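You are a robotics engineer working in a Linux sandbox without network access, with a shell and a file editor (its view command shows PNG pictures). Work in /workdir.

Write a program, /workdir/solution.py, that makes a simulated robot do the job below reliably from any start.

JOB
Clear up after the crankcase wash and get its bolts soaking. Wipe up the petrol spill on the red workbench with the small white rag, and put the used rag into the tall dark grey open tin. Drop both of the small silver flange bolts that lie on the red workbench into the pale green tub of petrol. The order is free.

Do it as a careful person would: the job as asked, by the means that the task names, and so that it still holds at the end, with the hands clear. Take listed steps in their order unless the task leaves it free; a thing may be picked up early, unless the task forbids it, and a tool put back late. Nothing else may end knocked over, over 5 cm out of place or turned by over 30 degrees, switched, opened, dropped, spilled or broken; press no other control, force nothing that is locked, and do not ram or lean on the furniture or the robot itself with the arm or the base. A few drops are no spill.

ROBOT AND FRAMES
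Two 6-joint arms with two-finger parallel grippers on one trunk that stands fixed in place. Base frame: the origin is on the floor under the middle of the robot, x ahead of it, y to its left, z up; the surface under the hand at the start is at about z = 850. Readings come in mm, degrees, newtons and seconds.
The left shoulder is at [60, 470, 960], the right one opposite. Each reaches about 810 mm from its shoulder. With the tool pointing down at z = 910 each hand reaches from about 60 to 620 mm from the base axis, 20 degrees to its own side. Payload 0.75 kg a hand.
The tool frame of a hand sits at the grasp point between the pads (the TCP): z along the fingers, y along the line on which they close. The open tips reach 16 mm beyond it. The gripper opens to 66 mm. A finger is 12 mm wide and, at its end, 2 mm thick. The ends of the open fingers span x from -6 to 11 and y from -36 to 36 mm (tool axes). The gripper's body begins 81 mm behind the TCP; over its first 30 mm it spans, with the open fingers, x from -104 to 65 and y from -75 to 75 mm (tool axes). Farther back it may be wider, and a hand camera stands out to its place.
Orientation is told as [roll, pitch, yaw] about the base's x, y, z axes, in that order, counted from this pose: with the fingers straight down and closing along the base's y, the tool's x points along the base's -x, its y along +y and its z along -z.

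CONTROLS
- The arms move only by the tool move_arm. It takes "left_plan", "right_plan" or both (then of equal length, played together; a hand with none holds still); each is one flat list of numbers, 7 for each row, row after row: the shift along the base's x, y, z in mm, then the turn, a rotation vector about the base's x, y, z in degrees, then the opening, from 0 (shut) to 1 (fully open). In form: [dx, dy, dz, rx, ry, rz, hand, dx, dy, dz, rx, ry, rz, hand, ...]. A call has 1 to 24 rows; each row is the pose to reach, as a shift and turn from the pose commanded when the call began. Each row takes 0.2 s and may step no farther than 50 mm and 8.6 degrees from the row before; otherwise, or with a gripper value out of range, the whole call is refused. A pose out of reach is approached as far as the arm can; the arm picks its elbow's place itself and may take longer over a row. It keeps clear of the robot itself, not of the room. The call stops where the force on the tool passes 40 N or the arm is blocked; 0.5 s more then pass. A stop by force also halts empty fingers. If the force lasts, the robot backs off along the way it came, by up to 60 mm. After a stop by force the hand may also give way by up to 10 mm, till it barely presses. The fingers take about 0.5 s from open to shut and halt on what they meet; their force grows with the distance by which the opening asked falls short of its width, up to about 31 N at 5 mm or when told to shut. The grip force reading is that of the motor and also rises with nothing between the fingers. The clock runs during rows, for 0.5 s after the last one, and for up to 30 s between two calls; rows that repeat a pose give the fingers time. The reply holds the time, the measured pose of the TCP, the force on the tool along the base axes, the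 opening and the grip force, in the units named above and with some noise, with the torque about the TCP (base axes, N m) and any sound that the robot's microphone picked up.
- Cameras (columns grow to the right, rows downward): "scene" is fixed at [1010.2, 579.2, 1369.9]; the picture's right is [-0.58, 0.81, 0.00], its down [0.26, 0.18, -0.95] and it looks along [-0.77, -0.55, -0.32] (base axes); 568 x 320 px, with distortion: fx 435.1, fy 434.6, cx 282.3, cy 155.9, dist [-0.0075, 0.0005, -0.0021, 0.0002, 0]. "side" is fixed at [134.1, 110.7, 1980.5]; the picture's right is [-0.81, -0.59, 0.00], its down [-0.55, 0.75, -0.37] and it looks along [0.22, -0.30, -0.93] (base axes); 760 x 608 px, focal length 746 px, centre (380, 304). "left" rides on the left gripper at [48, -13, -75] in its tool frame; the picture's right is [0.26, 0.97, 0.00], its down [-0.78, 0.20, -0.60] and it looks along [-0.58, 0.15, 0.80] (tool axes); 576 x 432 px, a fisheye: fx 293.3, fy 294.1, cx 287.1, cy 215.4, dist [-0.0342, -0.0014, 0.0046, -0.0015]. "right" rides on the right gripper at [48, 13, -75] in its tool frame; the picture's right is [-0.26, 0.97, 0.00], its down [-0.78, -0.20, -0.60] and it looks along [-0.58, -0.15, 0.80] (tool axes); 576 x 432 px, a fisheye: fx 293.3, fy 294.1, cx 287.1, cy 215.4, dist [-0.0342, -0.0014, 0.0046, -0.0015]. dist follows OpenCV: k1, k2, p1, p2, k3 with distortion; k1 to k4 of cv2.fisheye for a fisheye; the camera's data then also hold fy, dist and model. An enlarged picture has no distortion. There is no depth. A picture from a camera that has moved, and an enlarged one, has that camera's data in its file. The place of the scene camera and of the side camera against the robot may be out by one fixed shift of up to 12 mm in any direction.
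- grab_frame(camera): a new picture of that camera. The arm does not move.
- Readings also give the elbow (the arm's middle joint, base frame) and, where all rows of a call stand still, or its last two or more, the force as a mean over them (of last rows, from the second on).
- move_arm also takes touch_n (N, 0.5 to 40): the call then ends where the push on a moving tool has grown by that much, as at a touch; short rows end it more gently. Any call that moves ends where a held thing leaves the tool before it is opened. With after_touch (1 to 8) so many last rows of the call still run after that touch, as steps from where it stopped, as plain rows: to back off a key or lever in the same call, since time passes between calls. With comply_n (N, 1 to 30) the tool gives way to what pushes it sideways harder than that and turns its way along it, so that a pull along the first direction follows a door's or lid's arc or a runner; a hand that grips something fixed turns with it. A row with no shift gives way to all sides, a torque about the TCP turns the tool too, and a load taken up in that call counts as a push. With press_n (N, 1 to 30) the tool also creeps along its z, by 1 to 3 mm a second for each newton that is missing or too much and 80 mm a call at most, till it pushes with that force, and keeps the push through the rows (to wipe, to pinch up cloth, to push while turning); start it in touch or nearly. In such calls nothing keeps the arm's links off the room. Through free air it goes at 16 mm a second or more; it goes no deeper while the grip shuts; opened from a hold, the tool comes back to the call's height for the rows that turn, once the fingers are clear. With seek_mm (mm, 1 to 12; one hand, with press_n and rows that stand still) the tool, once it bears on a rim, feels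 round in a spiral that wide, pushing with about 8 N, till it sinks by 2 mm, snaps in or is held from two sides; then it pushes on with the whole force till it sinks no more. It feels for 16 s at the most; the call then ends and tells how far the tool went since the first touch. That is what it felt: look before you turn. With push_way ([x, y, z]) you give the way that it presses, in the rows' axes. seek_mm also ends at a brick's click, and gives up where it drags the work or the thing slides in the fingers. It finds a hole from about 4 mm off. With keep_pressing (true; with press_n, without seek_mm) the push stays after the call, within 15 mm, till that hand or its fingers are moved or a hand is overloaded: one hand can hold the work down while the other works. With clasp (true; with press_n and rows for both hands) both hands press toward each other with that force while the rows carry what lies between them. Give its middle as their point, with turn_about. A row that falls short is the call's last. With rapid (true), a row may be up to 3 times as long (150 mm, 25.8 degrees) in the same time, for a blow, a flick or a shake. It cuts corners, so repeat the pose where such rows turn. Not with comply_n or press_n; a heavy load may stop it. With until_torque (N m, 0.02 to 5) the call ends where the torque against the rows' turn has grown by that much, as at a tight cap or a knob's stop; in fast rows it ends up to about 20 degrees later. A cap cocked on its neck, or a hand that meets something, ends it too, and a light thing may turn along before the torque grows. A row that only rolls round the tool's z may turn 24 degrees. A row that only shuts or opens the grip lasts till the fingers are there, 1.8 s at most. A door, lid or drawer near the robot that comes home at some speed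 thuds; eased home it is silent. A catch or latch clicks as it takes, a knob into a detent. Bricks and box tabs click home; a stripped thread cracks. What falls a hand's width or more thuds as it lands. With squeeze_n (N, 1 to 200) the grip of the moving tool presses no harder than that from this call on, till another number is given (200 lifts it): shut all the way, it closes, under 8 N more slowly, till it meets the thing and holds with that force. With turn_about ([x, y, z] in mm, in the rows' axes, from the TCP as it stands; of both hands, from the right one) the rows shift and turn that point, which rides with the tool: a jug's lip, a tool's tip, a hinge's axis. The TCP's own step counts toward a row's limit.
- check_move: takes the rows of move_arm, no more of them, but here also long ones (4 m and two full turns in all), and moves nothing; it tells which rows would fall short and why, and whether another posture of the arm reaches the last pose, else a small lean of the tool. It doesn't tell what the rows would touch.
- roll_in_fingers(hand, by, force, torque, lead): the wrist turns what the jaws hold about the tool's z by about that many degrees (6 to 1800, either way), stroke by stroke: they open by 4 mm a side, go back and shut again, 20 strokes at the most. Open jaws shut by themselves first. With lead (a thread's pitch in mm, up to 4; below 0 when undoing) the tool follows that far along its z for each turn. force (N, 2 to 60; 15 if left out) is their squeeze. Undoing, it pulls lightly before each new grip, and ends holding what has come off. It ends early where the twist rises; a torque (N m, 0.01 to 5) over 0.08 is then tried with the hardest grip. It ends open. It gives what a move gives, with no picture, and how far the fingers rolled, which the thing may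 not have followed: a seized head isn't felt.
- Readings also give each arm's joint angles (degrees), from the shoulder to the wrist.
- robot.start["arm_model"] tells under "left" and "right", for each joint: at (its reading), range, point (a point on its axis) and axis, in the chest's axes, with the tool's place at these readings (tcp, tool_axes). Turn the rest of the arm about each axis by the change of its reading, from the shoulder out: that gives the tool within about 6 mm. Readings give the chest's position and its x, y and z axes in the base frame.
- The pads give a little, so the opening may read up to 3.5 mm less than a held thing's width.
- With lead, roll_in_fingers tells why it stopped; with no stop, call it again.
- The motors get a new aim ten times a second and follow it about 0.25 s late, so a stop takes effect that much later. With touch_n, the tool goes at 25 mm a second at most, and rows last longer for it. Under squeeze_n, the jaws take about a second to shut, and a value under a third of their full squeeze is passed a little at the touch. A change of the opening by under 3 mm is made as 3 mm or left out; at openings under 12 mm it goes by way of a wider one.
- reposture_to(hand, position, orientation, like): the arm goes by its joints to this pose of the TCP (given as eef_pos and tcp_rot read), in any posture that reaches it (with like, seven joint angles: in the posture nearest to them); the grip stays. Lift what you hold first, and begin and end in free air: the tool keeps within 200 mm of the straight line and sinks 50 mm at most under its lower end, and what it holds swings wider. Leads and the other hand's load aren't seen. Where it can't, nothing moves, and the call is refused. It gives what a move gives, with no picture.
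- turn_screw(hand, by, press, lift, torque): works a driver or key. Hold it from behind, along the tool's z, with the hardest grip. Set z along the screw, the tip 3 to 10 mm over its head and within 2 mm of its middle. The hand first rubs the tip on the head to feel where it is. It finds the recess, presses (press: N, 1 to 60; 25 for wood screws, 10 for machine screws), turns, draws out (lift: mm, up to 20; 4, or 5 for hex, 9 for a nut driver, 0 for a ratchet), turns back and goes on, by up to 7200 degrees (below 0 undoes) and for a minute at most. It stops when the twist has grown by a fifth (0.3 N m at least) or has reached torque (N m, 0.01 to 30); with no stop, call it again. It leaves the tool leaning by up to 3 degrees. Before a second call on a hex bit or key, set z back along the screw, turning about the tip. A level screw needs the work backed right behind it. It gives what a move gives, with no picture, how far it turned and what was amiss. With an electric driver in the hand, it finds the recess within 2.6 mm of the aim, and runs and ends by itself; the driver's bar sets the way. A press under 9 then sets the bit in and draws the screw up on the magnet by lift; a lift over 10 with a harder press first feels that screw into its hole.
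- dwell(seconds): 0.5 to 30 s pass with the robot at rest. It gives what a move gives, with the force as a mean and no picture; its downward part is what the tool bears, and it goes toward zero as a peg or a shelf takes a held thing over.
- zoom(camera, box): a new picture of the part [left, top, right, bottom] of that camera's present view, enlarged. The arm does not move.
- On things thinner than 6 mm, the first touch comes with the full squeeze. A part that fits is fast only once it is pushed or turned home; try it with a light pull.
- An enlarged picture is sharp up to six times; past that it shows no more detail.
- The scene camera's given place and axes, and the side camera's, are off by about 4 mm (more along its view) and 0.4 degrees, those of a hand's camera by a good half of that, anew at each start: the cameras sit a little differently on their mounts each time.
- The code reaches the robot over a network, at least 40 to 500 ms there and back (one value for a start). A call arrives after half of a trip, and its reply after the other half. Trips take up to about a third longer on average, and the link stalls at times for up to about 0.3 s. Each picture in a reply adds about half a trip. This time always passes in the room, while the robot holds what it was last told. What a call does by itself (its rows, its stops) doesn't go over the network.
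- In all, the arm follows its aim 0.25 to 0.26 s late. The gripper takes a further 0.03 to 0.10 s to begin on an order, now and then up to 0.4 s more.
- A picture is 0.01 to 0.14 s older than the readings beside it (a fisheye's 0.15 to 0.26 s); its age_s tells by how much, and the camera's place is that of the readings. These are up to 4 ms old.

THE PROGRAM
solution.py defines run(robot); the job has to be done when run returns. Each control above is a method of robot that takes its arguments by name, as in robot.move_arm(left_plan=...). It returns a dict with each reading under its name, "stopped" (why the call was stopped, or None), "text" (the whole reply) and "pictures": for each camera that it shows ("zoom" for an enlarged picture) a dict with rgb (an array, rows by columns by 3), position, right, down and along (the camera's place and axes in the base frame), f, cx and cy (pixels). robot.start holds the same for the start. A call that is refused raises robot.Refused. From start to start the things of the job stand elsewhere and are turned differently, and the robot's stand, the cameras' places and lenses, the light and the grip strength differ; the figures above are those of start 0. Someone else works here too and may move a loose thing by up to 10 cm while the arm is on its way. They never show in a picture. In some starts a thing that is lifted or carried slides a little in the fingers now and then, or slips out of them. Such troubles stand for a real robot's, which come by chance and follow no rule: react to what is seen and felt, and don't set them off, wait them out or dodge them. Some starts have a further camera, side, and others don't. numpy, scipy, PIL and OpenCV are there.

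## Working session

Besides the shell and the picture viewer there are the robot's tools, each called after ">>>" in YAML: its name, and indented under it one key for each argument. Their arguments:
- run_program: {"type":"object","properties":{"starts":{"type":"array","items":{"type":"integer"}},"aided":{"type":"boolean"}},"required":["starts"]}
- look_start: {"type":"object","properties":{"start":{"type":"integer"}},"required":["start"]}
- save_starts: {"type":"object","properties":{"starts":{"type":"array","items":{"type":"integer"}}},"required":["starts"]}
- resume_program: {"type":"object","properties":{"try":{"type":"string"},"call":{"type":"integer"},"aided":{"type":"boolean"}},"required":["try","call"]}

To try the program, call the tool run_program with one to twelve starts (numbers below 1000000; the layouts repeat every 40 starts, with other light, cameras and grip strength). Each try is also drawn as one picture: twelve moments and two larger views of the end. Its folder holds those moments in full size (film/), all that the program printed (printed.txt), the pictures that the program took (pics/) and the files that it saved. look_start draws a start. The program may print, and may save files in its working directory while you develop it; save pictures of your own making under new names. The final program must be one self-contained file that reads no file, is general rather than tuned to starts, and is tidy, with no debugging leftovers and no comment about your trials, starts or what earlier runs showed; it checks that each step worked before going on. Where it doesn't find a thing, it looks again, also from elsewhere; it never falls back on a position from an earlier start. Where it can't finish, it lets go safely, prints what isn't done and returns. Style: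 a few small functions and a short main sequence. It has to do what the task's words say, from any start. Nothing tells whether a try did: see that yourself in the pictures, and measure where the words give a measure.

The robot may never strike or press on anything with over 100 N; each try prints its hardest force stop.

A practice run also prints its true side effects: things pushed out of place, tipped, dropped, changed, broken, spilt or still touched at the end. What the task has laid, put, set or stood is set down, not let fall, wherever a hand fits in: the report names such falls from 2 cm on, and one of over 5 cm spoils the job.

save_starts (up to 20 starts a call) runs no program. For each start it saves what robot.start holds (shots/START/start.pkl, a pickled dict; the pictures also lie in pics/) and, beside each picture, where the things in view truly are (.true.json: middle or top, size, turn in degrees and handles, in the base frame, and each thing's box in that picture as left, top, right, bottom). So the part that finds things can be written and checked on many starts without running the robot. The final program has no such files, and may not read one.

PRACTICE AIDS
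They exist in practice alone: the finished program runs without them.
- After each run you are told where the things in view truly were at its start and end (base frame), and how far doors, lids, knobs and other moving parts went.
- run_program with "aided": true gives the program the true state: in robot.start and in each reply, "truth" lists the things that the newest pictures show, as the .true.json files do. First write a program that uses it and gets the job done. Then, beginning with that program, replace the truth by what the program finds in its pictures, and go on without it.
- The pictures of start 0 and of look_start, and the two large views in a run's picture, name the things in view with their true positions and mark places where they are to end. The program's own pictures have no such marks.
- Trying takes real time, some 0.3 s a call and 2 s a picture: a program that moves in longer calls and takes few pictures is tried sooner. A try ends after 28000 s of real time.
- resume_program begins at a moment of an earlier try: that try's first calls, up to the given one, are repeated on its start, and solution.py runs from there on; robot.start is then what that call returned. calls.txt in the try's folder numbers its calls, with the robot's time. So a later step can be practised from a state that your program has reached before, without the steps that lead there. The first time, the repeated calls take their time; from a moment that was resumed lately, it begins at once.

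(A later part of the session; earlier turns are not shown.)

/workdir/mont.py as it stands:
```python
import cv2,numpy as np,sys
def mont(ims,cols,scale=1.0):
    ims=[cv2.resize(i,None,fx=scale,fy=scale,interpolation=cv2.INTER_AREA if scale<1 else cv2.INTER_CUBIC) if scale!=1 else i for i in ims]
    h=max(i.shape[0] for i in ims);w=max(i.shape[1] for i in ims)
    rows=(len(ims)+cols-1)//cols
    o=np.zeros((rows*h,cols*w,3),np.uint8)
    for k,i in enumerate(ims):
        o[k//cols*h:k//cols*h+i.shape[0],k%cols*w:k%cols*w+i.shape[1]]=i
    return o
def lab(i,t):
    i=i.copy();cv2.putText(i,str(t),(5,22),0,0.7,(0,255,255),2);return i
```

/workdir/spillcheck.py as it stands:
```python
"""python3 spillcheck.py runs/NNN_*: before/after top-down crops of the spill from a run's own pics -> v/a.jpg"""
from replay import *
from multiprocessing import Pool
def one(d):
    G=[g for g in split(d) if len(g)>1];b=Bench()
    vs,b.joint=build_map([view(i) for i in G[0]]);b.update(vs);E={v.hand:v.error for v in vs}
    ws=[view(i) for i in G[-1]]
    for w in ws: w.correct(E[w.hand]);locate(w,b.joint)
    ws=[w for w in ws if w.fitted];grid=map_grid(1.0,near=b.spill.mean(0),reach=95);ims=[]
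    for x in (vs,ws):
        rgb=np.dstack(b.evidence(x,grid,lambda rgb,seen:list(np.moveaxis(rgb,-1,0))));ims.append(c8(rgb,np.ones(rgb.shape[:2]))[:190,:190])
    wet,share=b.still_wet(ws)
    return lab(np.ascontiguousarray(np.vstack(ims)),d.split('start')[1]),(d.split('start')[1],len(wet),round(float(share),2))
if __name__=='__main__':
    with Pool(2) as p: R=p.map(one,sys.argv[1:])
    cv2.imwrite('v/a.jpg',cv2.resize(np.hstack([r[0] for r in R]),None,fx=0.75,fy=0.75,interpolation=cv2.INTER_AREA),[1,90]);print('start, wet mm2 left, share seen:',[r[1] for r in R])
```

View /workdir/v/a.jpg

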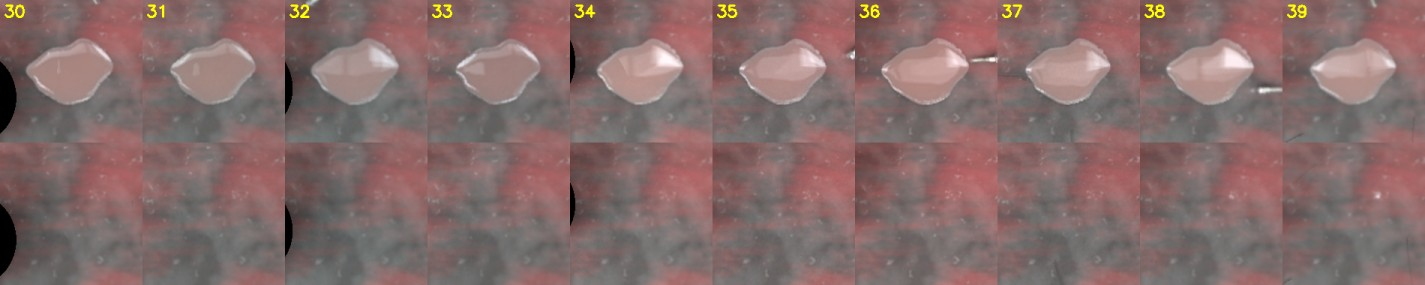

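View /workdir/runs/021_start37/film.png

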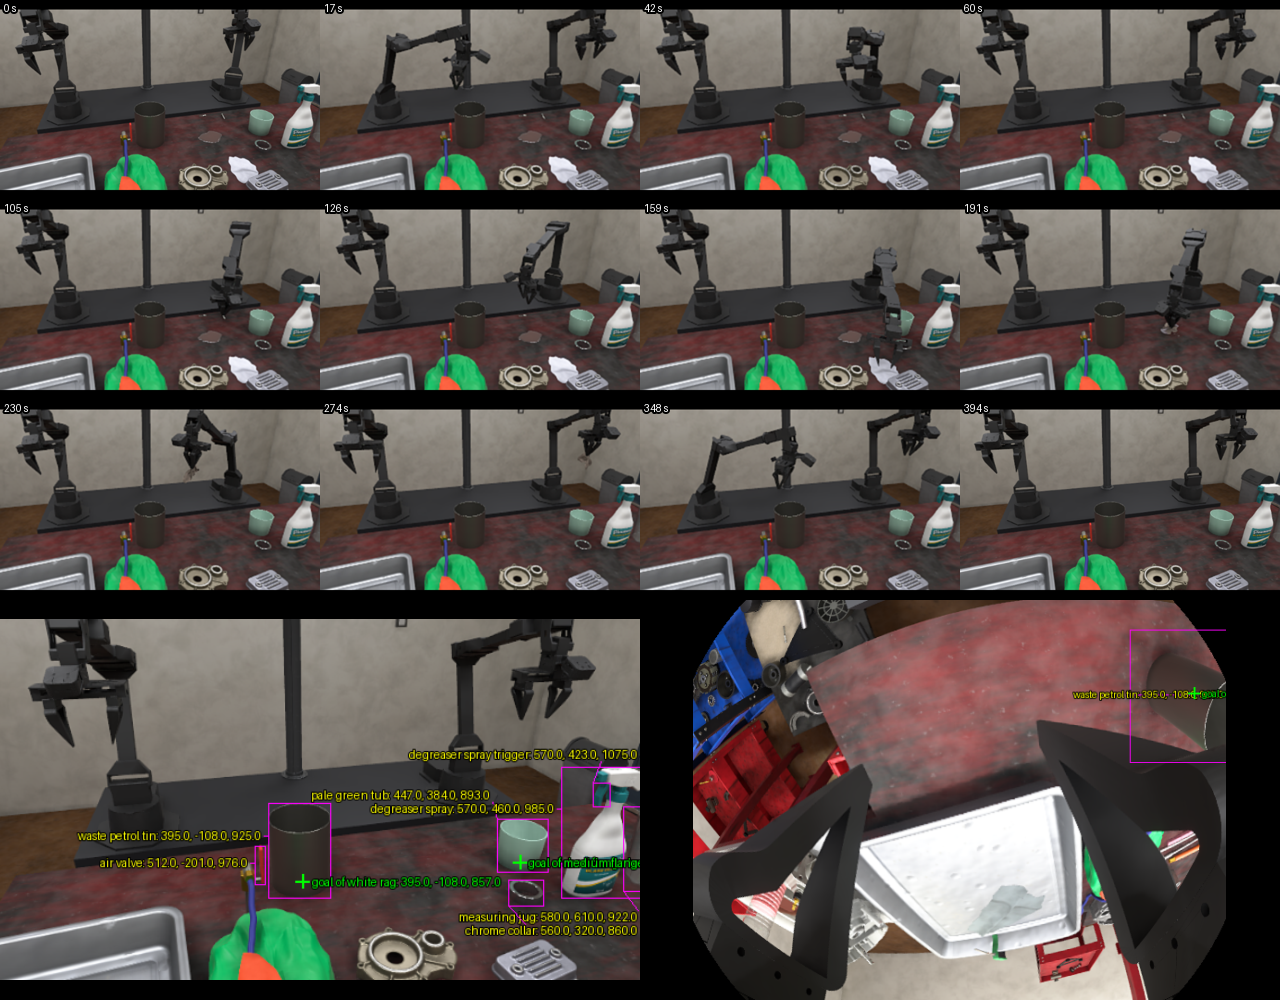

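```bash
cd /workdir; cat replay.py; cat t26.py; ls runs/021_start37/pics | grep png | tr '\n' ' '
```

```text
"""Offline views from a run's pics folder (final build)."""
import json,glob,os,sys
from mont import *
exec(open('final.py').read())
def mount(hand):
    s=1 if hand=='right' else -1
    M=np.array([[-0.26*s,0.97,0],[-0.78,-0.2*s,-0.6],[-0.58,-0.15*s,0.8]]).T
    return np.array([48,13*s,-75.]),Rot.from_matrix(M)
def pics(d):
    out=[]
    for f in sorted(glob.glob(d+'/pics/*.json')):
        n,hand=os.path.basename(f)[:-5].split('_')
        if int(n)==0: continue
        out.append((int(n),hand,f))
    return sorted(out)
def tool(p,hand):
    pos,M=mount(hand);R=Rot.from_matrix(np.array([p[k] for k in('right','down','along')]).T)*M.inv()
    return np.array(p['position'])-R.apply(pos),R
def view(item,width=66):
    n,hand,f=item;p=json.load(open(f));p['rgb']=cv2.imread(f[:-4]+'png')[:,:,::-1].copy()
    tcp,R=tool(p,hand)
    v=View(p,[tcp+R.apply((np.array(h)+[0,width/2,0])*[1,s,1]) for h in FINGER_HULLS for s in(-1,1)]);v.n=n;v.raw=p['rgb'];v.tcp=tcp;v.hand=hand
    return v
def split(d):
    """surveys (lists of 12 items) and the other looks, in order"""
    P=pics(d);z=[tool(json.load(open(f)),h)[0][2] for n,h,f in P];out=[];i=0
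    while i<len(P):
        if [h for n,h,f in P[i:i+12]]==['right']*6+['left']*6 and min(z[i:i+12])>1060: out.append(P[i:i+12]);i+=12
        else: out.append([P[i]]);i+=1
    return out
def g8(x): return cv2.cvtColor(np.clip(x*255,0,255).astype(np.uint8),8)
def c8(rgb,seen): return (np.clip(rgb[...,::-1]*100,0,255)*(0.4+0.6*seen[...,None])).astype(np.uint8)
from replay import *
import pickle
d=sys.argv[1];b=Bench();E={}
for g in split(d):
    vs=[view(i) for i in g]
    if not b.joint: good,b.joint=build_map(vs)
    else:
        for v in vs:
            v.correct(E['last'+v.hand]);locate(v,b.joint);E['last'+v.hand]=v.error
        good=[v for v in vs if v.fitted]
    for v in vs: E[v.n]=v.error,v in good;E['last'+v.hand]=v.error
    if len(g)>1:
        b.update(good)
        print('S',g[0][0],len(good),[(c.centre,round(float(c.likeness(good,map_grid(1.5,c.top)).max()),2)) for c in(b.tin,b.tub)],'rag',None if b.rag is None else (b.rag.mean(0).round(),len(b.rag)*4),[(x[0].round(),round(float(x[2]),2)) for x in b.bolts],flush=True)
    else: print('  ',g[0][:2],vs[0].fitted,vs[0].tcp.round(),end=';')
pickle.dump((E,b.joint,b.others,b.spill,b.front),open(d+'/replay.pkl','wb'))
000_left.png 000_right.png 000_scene.png 000_side.png 006_right.png 009_right.png 013_right.png 018_right.png 022_right.png 027_right.png 034_left.png 038_left.png 041_left.png 046_left.png 051_left.png 056_left.png 064_left.png 068_left.png 078_left.png 087_left.png 091_left.png 101_left.png 109_left.png 112_left.png 122_left.png 135_left.png 148_left.png 153_left.png 161_right.png 164_right.png 167_right.png 172_right.png 176_right.png 180_right.png 186_left.png 189_left.png 192_left.png 194_left.png 199_left.png 203_left.png 209_left.png 223_right.png 226_right.png 229_right.png 232_right.png 236_right.png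 240_right.png 246_left.png 250_left.png 253_left.png 257_left.png 261_left.png 265_left.png 
```

```bash
cd /workdir; python3 - <<'E'
from mont import *
cv2.imwrite('v/a.jpg',mont([lab(cv2.imread(f'runs/021_start37/pics/{n}_left.png'),n) for n in (153,209)],2,1),[1,85])
E
```

```text
(no output)
```

View /workdir/v/a.jpg

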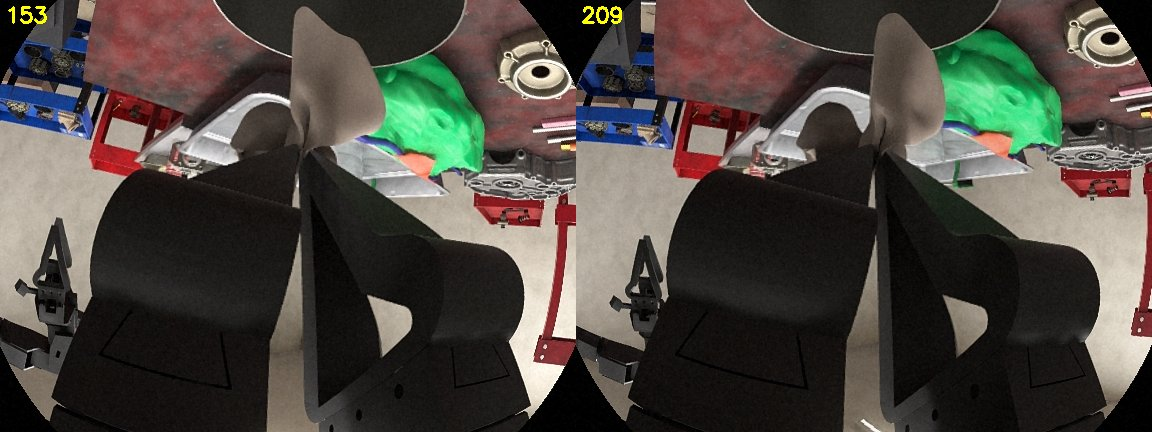

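>>> run_program:
  starts: [104720,238801,351762,467083,582444,619925,733366,845607,956888,127449,290130,874291]

```text
start 104720: the program ran to its end; ended at 310 s after 178 calls; force stops 0; side effects: none; picture: runs/022_start104720/film.png
truly, at the start (base frame, mm): white rag middle [590.0, -119.0, 850.0], its own corners [[651.0, -162.0, 851.0], [627.0, -82.0, 850.0], [548.0, -85.0, 850.0], [530.0, -140.0, 850.0]], 100% lying open; waste petrol tin middle [420.0, -363.0, 925.0], turned 2.0 degrees; short flange bolt middle [417.0, -61.0, 857.0], turned -116.0 degrees; pale green tub middle [338.0, 88.0, 893.0], turned -176.0 degrees; medium flange bolt middle [316.0, -250.0, 856.0], turned -153.0 degrees; lid middle [520.0, 470.0, 1065.0], turned 90.0 degrees; motor oil bottle middle [520.0, 470.0, 961.0], turned 90.0 degrees; measuring jug middle [530.0, 310.0, 922.0], turned -70.0 degrees; air valve middle [462.0, -501.0, 976.0], turned to 0.0 degrees (shut 0.0, open 90.0); degreaser spray trigger middle [520.0, 124.0, 1075.0], turned to -0.0 degrees (shut 0.0, open 20.0); degreaser spray middle [520.0, 160.0, 985.0], turned 90.0 degrees
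truly, at the end (base frame, mm): white rag middle [411.0, -364.0, 860.0], its own corners [[447.0, -392.0, 854.0], [437.0, -333.0, 854.0], [372.0, -352.0, 855.0], [372.0, -390.0, 863.0]], 59% lying open; waste petrol tin middle [420.0, -363.0, 925.0], turned 2.0 degrees; short flange bolt middle [335.0, 81.0, 857.0], turned 68.0 degrees; pale green tub middle [337.0, 88.0, 893.0], turned -176.0 degrees; medium flange bolt middle [359.0, 91.0, 857.0], turned -96.0 degrees; lid middle [520.0, 470.0, 1065.0], turned 90.0 degrees; air valve middle [462.0, -501.0, 976.0], turned to 0.0 degrees (shut 0.0, open 90.0); motor oil bottle middle [520.0, 470.0, 961.0], turned 90.0 degrees; measuring jug middle [530.0, 310.0, 922.0], turned -70.0 degrees; degreaser spray trigger middle [520.0, 124.0, 1075.0], turned to -0.0 degrees (shut 0.0, open 20.0); degreaser spray middle [520.0, 160.0, 985.0], turned 90.0 degrees
truly, parts that move: air valve turns from 0 (shut) to 90 (open) degrees: 0 at the start, 0 to 0 on the way, 0 at the end; degreaser spray trigger turns from 0 (shut) to 20 (open) degrees: -0 at the start, -0 to -0 on the way, -0 at the end
All done.

start 238801: the program ran to its end; ended at 441 s after 210 calls; force stops 0; side effects: none; picture: runs/022_start238801/film.png
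truly, at the start (base frame, mm): white rag middle [640.0, -169.0, 850.0], its own corners [[701.0, -212.0, 851.0], [677.0, -132.0, 850.0], [598.0, -135.0, 850.0], [580.0, -190.0, 850.0]], 100% lying open; waste petrol tin middle [418.0, -453.0, 925.0], turned -172.0 degrees; short flange bolt middle [275.0, -12.0, 857.0], turned 127.0 degrees; pale green tub middle [425.0, 51.0, 893.0], turned 155.0 degrees; medium flange bolt middle [267.0, -67.0, 856.0], turned -150.0 degrees; lid middle [570.0, 420.0, 1065.0], turned 90.0 degrees; motor oil bottle middle [570.0, 420.0, 961.0], turned 90.0 degrees; air valve middle [512.0, -551.0, 976.0], turned to 0.0 degrees (shut 0.0, open 90.0); measuring jug middle [580.0, 260.0, 922.0], turned -70.0 degrees
truly, at the end (base frame, mm): white rag middle [392.0, -449.0, 863.0], its own corners [[387.0, -474.0, 854.0], [408.0, -443.0, 855.0], [378.0, -422.0, 857.0], [369.0, -429.0, 874.0]], 36% lying open; waste petrol tin middle [418.0, -453.0, 925.0], turned -172.0 degrees; short flange bolt middle [415.0, 39.0, 857.0], turned 112.0 degrees; pale green tub middle [425.0, 51.0, 893.0], turned 155.0 degrees; medium flange bolt middle [418.0, 71.0, 858.0], turned 29.0 degrees; lid middle [570.0, 420.0, 1065.0], turned 90.0 degrees; air valve middle [512.0, -551.0, 976.0], turned to 0.0 degrees (shut 0.0, open 90.0); motor oil bottle middle [570.0, 420.0, 961.0], turned 90.0 degrees; measuring jug middle [580.0, 260.0, 922.0], turned -70.0 degrees
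truly, parts that move: air valve turns from 0 (shut) to 90 (open) degrees: 0 at the start, 0 to 0 on the way, 0 at the end; degreaser spray trigger turns from 0 (shut) to 20 (open) degrees: -0 at the start, -0 to -0 on the way, -0 at the end
All done.

start 351762: the program ran to its end; ended at 345 s after 197 calls; force stops 0; side effects: none; picture: runs/022_start351762/film.png
truly, at the start (base frame, mm): white rag middle [640.0, -119.0, 850.0], its own corners [[701.0, -163.0, 851.0], [677.0, -82.0, 850.0], [598.0, -85.0, 850.0], [579.0, -141.0, 850.0]], 100% lying open; waste petrol tin middle [465.0, -339.0, 925.0], turned -97.0 degrees; short flange bolt middle [300.0, -67.0, 857.0], turned 162.0 degrees; pale green tub middle [351.0, 136.0, 893.0], turned 111.0 degrees; medium flange bolt middle [350.0, -121.0, 856.0], turned 78.0 degrees; lid middle [570.0, 470.0, 1065.0], turned 90.0 degrees; motor oil bottle middle [570.0, 470.0, 961.0], turned 90.0 degrees; measuring jug middle [580.0, 310.0, 922.0], turned -70.0 degrees; air valve middle [512.0, -501.0, 976.0], turned to 0.0 degrees (shut 0.0, open 90.0)
truly, at the end (base frame, mm): white rag middle [444.0, -345.0, 860.0], its own corners [[455.0, -360.0, 854.0], [460.0, -315.0, 854.0], [412.0, -325.0, 856.0], [418.0, -370.0, 868.0]], 40% lying open; waste petrol tin middle [465.0, -339.0, 925.0], turned -97.0 degrees; short flange bolt middle [352.0, 120.0, 858.0], turned 52.0 degrees; pale green tub middle [351.0, 135.0, 893.0], turned 112.0 degrees; medium flange bolt middle [363.0, 141.0, 860.0], turned -13.0 degrees; lid middle [570.0, 470.0, 1065.0], turned 90.0 degrees; air valve middle [512.0, -501.0, 976.0], turned to 0.0 degrees (shut 0.0, open 90.0); motor oil bottle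 middle [570.0, 470.0, 961.0], turned 90.0 degrees; measuring jug middle [580.0, 310.0, 922.0], turned -70.0 degrees; degreaser spray trigger middle [570.0, 123.0, 1075.0], turned to -0.0 degrees (shut 0.0, open 20.0)
truly, parts that move: air valve turns from 0 (shut) to 90 (open) degrees: 0 at the start, 0 to 0 on the way, 0 at the end; degreaser spray trigger turns from 0 (shut) to 20 (open) degrees: -0 at the start, -0 to -0 on the way, -0 at the end
All done.

start 467083: the program ran to its end; ended at 296 s after 177 calls; force stops 0; side effects: none; picture: runs/022_start467083/film.png
truly, at the start (base frame, mm): white rag middle [640.0, 181.0, 850.0], its own corners [[701.0, 137.0, 851.0], [677.0, 218.0, 850.0], [598.0, 215.0, 850.0], [579.0, 159.0, 850.0]], 100% lying open; waste petrol tin middle [414.0, -110.0, 925.0], turned 135.0 degrees; short flange bolt middle [405.0, 274.0, 857.0], turned 121.0 degrees; pale green tub middle [412.0, 372.0, 893.0], turned -125.0 degrees; medium flange bolt middle [376.0, 82.0, 856.0], turned 71.0 degrees; degreaser spray trigger middle [570.0, 423.0, 1075.0], turned to -0.0 degrees (shut 0.0, open 20.0); air valve middle [512.0, -201.0, 976.0], turned to 0.0 degrees (shut 0.0, open 90.0); degreaser spray middle [570.0, 460.0, 985.0], turned 90.0 degrees; chrome collar middle [560.0, 320.0, 860.0], turned 90.0 degrees
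truly, at the end (base frame, mm): white rag middle [408.0, -111.0, 858.0], its own corners [[430.0, -166.0, 864.0], [399.0, -124.0, 854.0], [399.0, -62.0, 855.0], [396.0, -93.0, 854.0]], 51% lying open; waste petrol tin middle [414.0, -110.0, 925.0], turned 135.0 degrees; short flange bolt middle [389.0, 369.0, 858.0], turned 152.0 degrees; pale green tub middle [412.0, 372.0, 893.0], turned -125.0 degrees; medium flange bolt middle [415.0, 381.0, 857.0], turned 168.0 degrees; degreaser spray trigger middle [570.0, 423.0, 1075.0], turned to -0.0 degrees (shut 0.0, open 20.0); degreaser spray middle [570.0, 460.0, 985.0], turned 90.0 degrees; measuring jug middle [580.0, 610.0, 922.0], turned -70.0 degrees; air valve middle [512.0, -201.0, 976.0], turned to 0.0 degrees (shut 0.0, open 90.0); lid middle [570.0, 770.0, 1065.0], turned 90.0 degrees; chrome collar middle [560.0, 320.0, 860.0], turned 90.0 degrees
truly, parts that move: degreaser spray trigger turns from 0 (shut) to 20 (open) degrees: -0 at the start, -0 to -0 on the way, -0 at the end; air valve turns from 0 (shut) to 90 (open) degrees: 0 at the start, 0 to 0 on the way, 0 at the end
All done.

start 582444: the program ran to its end; ended at 372 s after 173 calls; force stops 0; side effects: none; picture: runs/022_start582444/film.png
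truly, at the start (base frame, mm): white rag middle [640.0, 181.0, 850.0], its own corners [[701.0, 137.0, 851.0], [677.0, 218.0, 850.0], [598.0, 215.0, 850.0], [579.0, 159.0, 850.0]], 100% lying open; waste petrol tin middle [368.0, -9.0, 925.0], turned -68.0 degrees; short flange bolt middle [475.0, 271.0, 857.0], turned -10.0 degrees; pale green tub middle [416.0, 452.0, 893.0], turned 94.0 degrees; medium flange bolt middle [280.0, 110.0, 856.0], turned -128.0 degrees; degreaser spray trigger middle [570.0, 423.0, 1075.0], turned to -0.0 degrees (shut 0.0, open 20.0); air valve middle [512.0, -201.0, 976.0], turned to 0.0 degrees (shut 0.0, open 90.0); degreaser spray middle [570.0, 460.0, 985.0], turned 90.0 degrees; chrome collar middle [560.0, 320.0, 860.0], turned 90.0 degrees
truly, at the end (base frame, mm): white rag middle [369.0, -2.0, 859.0], its own corners [[400.0, -56.0, 855.0], [371.0, 5.0, 855.0], [368.0, 41.0, 854.0], [338.0, 19.0, 854.0]], 53% lying open; waste petrol tin middle [368.0, -9.0, 925.0], turned -68.0 degrees; short flange bolt middle [438.0, 450.0, 858.0], turned -32.0 degrees; pale green tub middle [416.0, 452.0, 893.0], turned 94.0 degrees; medium flange bolt middle [407.0, 437.0, 860.0], turned 96.0 degrees; degreaser spray trigger middle [570.0, 423.0, 1075.0], turned to -0.0 degrees (shut 0.0, open 20.0); degreaser spray middle [570.0, 460.0, 985.0], turned 90.0 degrees; air valve middle [512.0, -201.0, 976.0], turned to 0.0 degrees (shut 0.0, open 90.0); measuring jug middle [580.0, 610.0, 922.0], turned -70.0 degrees; chrome collar middle [560.0, 320.0, 860.0], turned 90.0 degrees
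truly, parts that move: degreaser spray trigger turns from 0 (shut) to 20 (open) degrees: -0 at the start, -0 to -0 on the way, -0 at the end; air valve turns from 0 (shut) to 90 (open) degrees: 0 at the start, 0 to 0 on the way, 0 at the end
All done.

start 619925: the program ran to its end; ended at 356 s after 175 calls; force stops 0; side effects: none; picture: runs/022_start619925/film.png
truly, at the start (base frame, mm): white rag middle [640.0, 181.0, 850.0], its own corners [[701.0, 137.0, 851.0], [677.0, 218.0, 850.0], [598.0, 215.0, 850.0], [579.0, 159.0, 850.0]], 100% lying open; waste petrol tin middle [338.0, -29.0, 925.0], turned 159.0 degrees; short flange bolt middle [468.0, 247.0, 857.0], turned -14.0 degrees; pale green tub middle [398.0, 404.0, 893.0], turned 80.0 degrees; medium flange bolt middle [298.0, 206.0, 856.0], turned -175.0 degrees; degreaser spray trigger middle [570.0, 423.0, 1075.0], turned to -0.0 degrees (shut 0.0, open 20.0); air valve middle [512.0, -201.0, 976.0], turned to 0.0 degrees (shut 0.0, open 90.0); degreaser spray middle [570.0, 460.0, 985.0], turned 90.0 degrees; chrome collar middle [560.0, 320.0, 860.0], turned 90.0 degrees
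truly, at the end (base frame, mm): white rag middle [342.0, -16.0, 859.0], its own corners [[345.0, -54.0, 854.0], [341.0, -21.0, 854.0], [340.0, 28.0, 857.0], [308.0, 5.0, 856.0]], 46% lying open; waste petrol tin middle [338.0, -29.0, 925.0], turned 158.0 degrees; short flange bolt middle [404.0, 424.0, 857.0], turned -7.0 degrees; pale green tub middle [398.0, 404.0, 893.0], turned 80.0 degrees; medium flange bolt middle [387.0, 383.0, 860.0], turned 141.0 degrees; degreaser spray trigger middle [570.0, 423.0, 1075.0], turned to -0.0 degrees (shut 0.0, open 20.0); degreaser spray middle [570.0, 460.0, 985.0], turned 90.0 degrees; air valve middle [512.0, -201.0, 976.0], turned to 0.0 degrees (shut 0.0, open 90.0); measuring jug middle [580.0, 610.0, 922.0], turned -70.0 degrees; lid middle [570.0, 770.0, 1065.0], turned 90.0 degrees; chrome collar middle [560.0, 320.0, 860.0], turned 90.0 degrees
truly, parts that move: degreaser spray trigger turns from 0 (shut) to 20 (open) degrees: -0 at the start, -0 to -0 on the way, -0 at the end; air valve turns from 0 (shut) to 90 (open) degrees: 0 at the start, 0 to 0 on the way, 0 at the end
All done.

start 733366: the program ran to its end; ended at 443 s after 229 calls; force stops 0; side effects: none; picture: runs/022_start733366/film.png
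truly, at the start (base frame, mm): white rag middle [640.0, 181.0, 850.0], its own corners [[701.0, 137.0, 851.0], [677.0, 218.0, 850.0], [598.0, 215.0, 850.0], [579.0, 159.0, 850.0]], 100% lying open; waste petrol tin middle [412.0, -11.0, 925.0], turned 36.0 degrees; short flange bolt middle [257.0, 271.0, 857.0], turned 20.0 degrees; pale green tub middle [400.0, 390.0, 893.0], turned -105.0 degrees; medium flange bolt middle [305.0, 117.0, 856.0], turned -90.0 degrees; degreaser spray trigger middle [570.0, 423.0, 1075.0], turned to -0.0 degrees (shut 0.0, open 20.0); air valve middle [512.0, -201.0, 976.0], turned to 0.0 degrees (shut 0.0, open 90.0); degreaser spray middle [570.0, 460.0, 985.0], turned 90.0 degrees; chrome collar middle [560.0, 320.0, 860.0], turned 90.0 degrees
truly, at the end (base frame, mm): white rag middle [408.0, -3.0, 861.0], its own corners [[430.0, -44.0, 854.0], [422.0, 3.0, 854.0], [419.0, 22.0, 854.0], [385.0, 14.0, 854.0]], 33% lying open; waste petrol tin middle [412.0, -11.0, 925.0], turned 36.0 degrees; short flange bolt middle [421.0, 376.0, 857.0], turned 25.0 degrees; pale green tub middle [400.0, 390.0, 893.0], turned -105.0 degrees; medium flange bolt middle [412.0, 390.0, 860.0], turned 17.0 degrees; degreaser spray trigger middle [570.0, 423.0, 1075.0], turned to -0.0 degrees (shut 0.0, open 20.0); degreaser spray middle [570.0, 460.0, 985.0], turned 90.0 degrees; air valve middle [512.0, -201.0, 976.0], turned to 0.0 degrees (shut 0.0, open 90.0); measuring jug middle [580.0, 610.0, 922.0], turned -70.0 degrees; chrome collar middle [560.0, 320.0, 860.0], turned 90.0 degrees
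truly, parts that move: degreaser spray trigger turns from 0 (shut) to 20 (open) degrees: -0 at the start, -0 to -0 on the way, -0 at the end; air valve turns from 0 (shut) to 90 (open) degrees: 0 at the start, 0 to 0 on the way, 0 at the end
Looking again: the tin is no longer where it was.
All done.

start 845607: the program ran to its end; ended at 337 s after 195 calls; force stops 0; side effects: none; picture: runs/022_start845607/film.png
truly, at the start (base frame, mm): white rag middle [640.0, -119.0, 850.0], its own corners [[701.0, -163.0, 851.0], [677.0, -82.0, 850.0], [598.0, -85.0, 850.0], [579.0, -141.0, 850.0]], 100% lying open; waste petrol tin middle [470.0, -290.0, 925.0], turned -89.0 degrees; short flange bolt middle [251.0, 17.0, 857.0], turned 111.0 degrees; pale green tub middle [402.0, 60.0, 893.0], turned 53.0 degrees; medium flange bolt middle [288.0, -206.0, 856.0], turned -86.0 degrees; lid middle [570.0, 470.0, 1065.0], turned 90.0 degrees; motor oil bottle middle [570.0, 470.0, 961.0], turned 90.0 degrees; measuring jug middle [580.0, 310.0, 922.0], turned -70.0 degrees; air valve middle [512.0, -501.0, 976.0], turned to 0.0 degrees (shut 0.0, open 90.0)
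truly, at the end (base frame, mm): white rag middle [450.0, -300.0, 860.0], its own corners [[498.0, -315.0, 854.0], [445.0, -276.0, 854.0], [439.0, -305.0, 854.0], [428.0, -330.0, 856.0]], 46% lying open; waste petrol tin middle [470.0, -290.0, 925.0], turned -89.0 degrees; short flange bolt middle [390.0, 69.0, 857.0], turned 116.0 degrees; pale green tub middle [402.0, 60.0, 893.0], turned 53.0 degrees; medium flange bolt middle [414.0, 61.0, 858.0], turned 104.0 degrees; air valve middle [512.0, -501.0, 976.0], turned to 0.0 degrees (shut 0.0, open 90.0); lid middle [570.0, 470.0, 1065.0], turned 90.0 degrees; motor oil bottle middle [570.0, 470.0, 961.0], turned 90.0 degrees; measuring jug middle [580.0, 310.0, 922.0], turned -70.0 degrees; degreaser spray trigger middle [570.0, 123.0, 1075.0], turned to -0.0 degrees (shut 0.0, open 20.0)
truly, parts that move: air valve turns from 0 (shut) to 90 (open) degrees: 0 at the start, 0 to 0 on the way, 0 at the end; degreaser spray trigger turns from 0 (shut) to 20 (open) degrees: -0 at the start, -0 to -0 on the way, -0 at the end
All done.

start 956888: the program ran to its end; ended at 342 s after 181 calls; force stops 0; side effects: none; picture: runs/022_start956888/film.png
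truly, at the start (base frame, mm): white rag middle [640.0, 181.0, 850.0], its own corners [[701.0, 137.0, 851.0], [677.0, 218.0, 850.0], [598.0, 215.0, 850.0], [579.0, 159.0, 850.0]], 100% lying open; waste petrol tin middle [422.0, -91.0, 925.0], turned 37.0 degrees; short flange bolt middle [316.0, 388.0, 857.0], turned -10.0 degrees; pale green tub middle [445.0, 286.0, 893.0], turned -119.0 degrees; medium flange bolt middle [270.0, 93.0, 856.0], turned -45.0 degrees; degreaser spray trigger middle [570.0, 423.0, 1075.0], turned to -0.0 degrees (shut 0.0, open 20.0); air valve middle [512.0, -201.0, 976.0], turned to 0.0 degrees (shut 0.0, open 90.0); degreaser spray middle [570.0, 460.0, 985.0], turned 90.0 degrees; chrome collar middle [560.0, 320.0, 860.0], turned 90.0 degrees
truly, at the end (base frame, mm): white rag middle [424.0, -89.0, 857.0], its own corners [[410.0, -147.0, 854.0], [459.0, -100.0, 855.0], [420.0, -42.0, 854.0], [405.0, -54.0, 854.0]], 57% lying open; waste petrol tin middle [422.0, -91.0, 925.0], turned 37.0 degrees; short flange bolt middle [437.0, 273.0, 858.0], turned -5.0 degrees; pale green tub middle [445.0, 286.0, 893.0], turned -119.0 degrees; medium flange bolt middle [468.0, 300.0, 857.0], turned -60.0 degrees; degreaser spray trigger middle [570.0, 423.0, 1075.0], turned to -0.0 degrees (shut 0.0, open 20.0); degreaser spray middle [570.0, 460.0, 985.0], turned 90.0 degrees; air valve middle [512.0, -201.0, 976.0], turned to 0.0 degrees (shut 0.0, open 90.0); measuring jug middle [580.0, 610.0, 922.0], turned -70.0 degrees; chrome collar middle [560.0, 320.0, 860.0], turned 90.0 degrees
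truly, parts that move: degreaser spray trigger turns from 0 (shut) to 20 (open) degrees: -0 at the start, -0 to -0 on the way, -0 at the end; air valve turns from 0 (shut) to 90 (open) degrees: 0 at the start, 0 to 0 on the way, 0 at the end
All done.

start 127449: the program ran to its end; ended at 363 s after 208 calls; force stops 0; side effects: none; picture: runs/022_start127449/film.png
truly, at the start (base frame, mm): white rag middle [640.0, -119.0, 850.0], its own corners [[701.0, -163.0, 851.0], [677.0, -82.0, 850.0], [598.0, -85.0, 850.0], [579.0, -141.0, 850.0]], 100% lying open; waste petrol tin middle [422.0, -401.0, 925.0], turned 107.0 degrees; short flange bolt middle [354.0, 31.0, 857.0], turned -126.0 degrees; pale green tub middle [396.0, 140.0, 893.0], turned -164.0 degrees; medium flange bolt middle [302.0, -13.0, 856.0], turned -108.0 degrees; lid middle [570.0, 470.0, 1065.0], turned 90.0 degrees; motor oil bottle middle [570.0, 470.0, 961.0], turned 90.0 degrees; measuring jug middle [580.0, 310.0, 922.0], turned -70.0 degrees; degreaser spray trigger middle [570.0, 123.0, 1075.0], turned to -0.0 degrees (shut 0.0, open 20.0); air valve middle [512.0, -501.0, 976.0], turned to 0.0 degrees (shut 0.0, open 90.0)
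truly, at the end (base frame, mm): white rag middle [401.0, -410.0, 861.0], its own corners [[404.0, -411.0, 854.0], [447.0, -410.0, 854.0], [379.0, -378.0, 856.0], [365.0, -406.0, 879.0]], 47% lying open; waste petrol tin middle [422.0, -401.0, 925.0], turned 107.0 degrees; short flange bolt middle [419.0, 141.0, 857.0], turned -52.0 degrees; pale green tub middle [396.0, 140.0, 893.0], turned -165.0 degrees; medium flange bolt middle [420.0, 157.0, 860.0], turned -49.0 degrees; air valve middle [512.0, -501.0, 976.0], turned to 0.0 degrees (shut 0.0, open 90.0); lid middle [570.0, 470.0, 1065.0], turned 90.0 degrees; motor oil bottle middle [570.0, 470.0, 961.0], turned 90.0 degrees; measuring jug middle [580.0, 310.0, 922.0], turned -70.0 degrees; degreaser spray trigger middle [570.0, 123.0, 1075.0], turned to -0.0 degrees (shut 0.0, open 20.0)
truly, parts that move: degreaser spray trigger turns from 0 (shut) to 20 (open) degrees: -0 at the start, -0 to -0 on the way, -0 at the end; air valve turns from 0 (shut) to 90 (open) degrees: 0 at the start, 0 to 0 on the way, 0 at the end
All done.

start 290130: the program ran to its end; ended at 371 s after 208 calls; force stops 0; side effects: none; picture: runs/022_start290130/film.png
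truly, at the start (base frame, mm): white rag middle [640.0, -119.0, 850.0], its own corners [[701.0, -162.0, 851.0], [677.0, -82.0, 850.0], [598.0, -85.0, 850.0], [580.0, -140.0, 850.0]], 100% lying open; waste petrol tin middle [399.0, -334.0, 925.0], turned -124.0 degrees; short flange bolt middle [429.0, -11.0, 857.0], turned 155.0 degrees; pale green tub middle [358.0, 154.0, 893.0], turned 2.0 degrees; medium flange bolt middle [314.0, -208.0, 856.0], turned 18.0 degrees; lid middle [570.0, 470.0, 1065.0], turned 90.0 degrees; motor oil bottle middle [570.0, 470.0, 961.0], turned 90.0 degrees; measuring jug middle [580.0, 310.0, 922.0], turned -70.0 degrees; degreaser spray trigger middle [570.0, 124.0, 1075.0], turned to -0.0 degrees (shut 0.0, open 20.0); air valve middle [512.0, -501.0, 976.0], turned to 0.0 degrees (shut 0.0, open 90.0)
truly, at the end (base frame, mm): white rag middle [380.0, -339.0, 862.0], its own corners [[411.0, -339.0, 856.0], [390.0, -349.0, 854.0], [374.0, -337.0, 854.0], [364.0, -328.0, 855.0]], 29% lying open; waste petrol tin middle [399.0, -334.0, 925.0], turned -124.0 degrees; short flange bolt middle [384.0, 154.0, 857.0], turned -63.0 degrees; pale green tub middle [358.0, 154.0, 893.0], turned 2.0 degrees; medium flange bolt middle [365.0, 172.0, 860.0], turned 31.0 degrees; lid middle [570.0, 470.0, 1065.0], turned 90.0 degrees; air valve middle [512.0, -501.0, 976.0], turned to 0.0 degrees (shut 0.0, open 90.0); motor oil bottle middle [570.0, 470.0, 961.0], turned 90.0 degrees; measuring jug middle [580.0, 310.0, 922.0], turned -70.0 degrees; degreaser spray trigger middle [570.0, 124.0, 1075.0], turned to -0.0 degrees (shut 0.0, open 20.0)
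truly, parts that move: degreaser spray trigger turns from 0 (shut) to 20 (open) degrees: -0 at the start, -0 to -0 on the way, -0 at the end; air valve turns from 0 (shut) to 90 (open) degrees: 0 at the start, 0 to 0 on the way, 0 at the end
All done.

start 874291: the program ran to its end; ended at 337 s after 185 calls; force stops 0; side effects: none; picture: runs/022_start874291/film.png
truly, at the start (base frame, mm): white rag middle [640.0, -69.0, 850.0], its own corners [[701.0, -113.0, 851.0], [677.0, -32.0, 850.0], [598.0, -35.0, 850.0], [579.0, -91.0, 850.0]], 100% lying open; waste petrol tin middle [409.0, -308.0, 925.0], turned 145.0 degrees; short flange bolt middle [307.0, -92.0, 857.0], turned -153.0 degrees; pale green tub middle [334.0, 167.0, 893.0], turned 72.0 degrees; medium flange bolt middle [290.0, 56.0, 856.0], turned -68.0 degrees; lid middle [570.0, 520.0, 1065.0], turned 90.0 degrees; motor oil bottle middle [570.0, 520.0, 961.0], turned 90.0 degrees; measuring jug middle [580.0, 360.0, 922.0], turned -70.0 degrees; air valve middle [512.0, -451.0, 976.0], turned to 0.0 degrees (shut 0.0, open 90.0); degreaser spray trigger middle [570.0, 173.0, 1075.0], turned to -0.0 degrees (shut 0.0, open 20.0); degreaser spray middle [570.0, 210.0, 985.0], turned 90.0 degrees
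truly, at the end (base frame, mm): white rag middle [393.0, -308.0, 859.0], its own corners [[415.0, -343.0, 857.0], [428.0, -279.0, 856.0], [356.0, -286.0, 859.0], [361.0, -332.0, 871.0]], 66% lying open; waste petrol tin middle [409.0, -308.0, 925.0], turned 145.0 degrees; short flange bolt middle [338.0, 147.0, 858.0], turned -25.0 degrees; pale green tub middle [334.0, 167.0, 893.0], turned 72.0 degrees; medium flange bolt middle [350.0, 172.0, 857.0], turned -21.0 degrees; air valve middle [512.0, -451.0, 976.0], turned to 0.0 degrees (shut 0.0, open 90.0); lid middle [570.0, 520.0, 1065.0], turned 90.0 degrees; motor oil bottle middle [570.0, 520.0, 961.0], turned 90.0 degrees; measuring jug middle [580.0, 360.0, 922.0], turned -70.0 degrees; degreaser spray trigger middle [570.0, 173.0, 1075.0], turned to -0.0 degrees (shut 0.0, open 20.0); degreaser spray middle [570.0, 210.0, 985.0], turned 90.0 degrees
truly, parts that move: air valve turns from 0 (shut) to 90 (open) degrees: 0 at the start, 0 to 0 on the way, 0 at the end; degreaser spray trigger turns from 0 (shut) to 20 (open) degrees: -0 at the start, -0 to -0 on the way, -0 at the end
All done.
```

```bash
cd /workdir; python3 spillcheck.py runs/022_*
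```

```text
start, wet mm2 left, share seen: [('104720', 0, 1.0), ('127449', 0, 1.0), ('238801', 0, 1.0), ('290130', 0, 1.0), ('351762', 0, 1.0), ('467083', 0, 1.0), ('582444', 0, 1.0), ('619925', 0, 1.0), ('733366', 0, 1.0), ('845607', 0, 1.0), ('874291', 0, 1.0), ('956888', 0, 1.0)]
```

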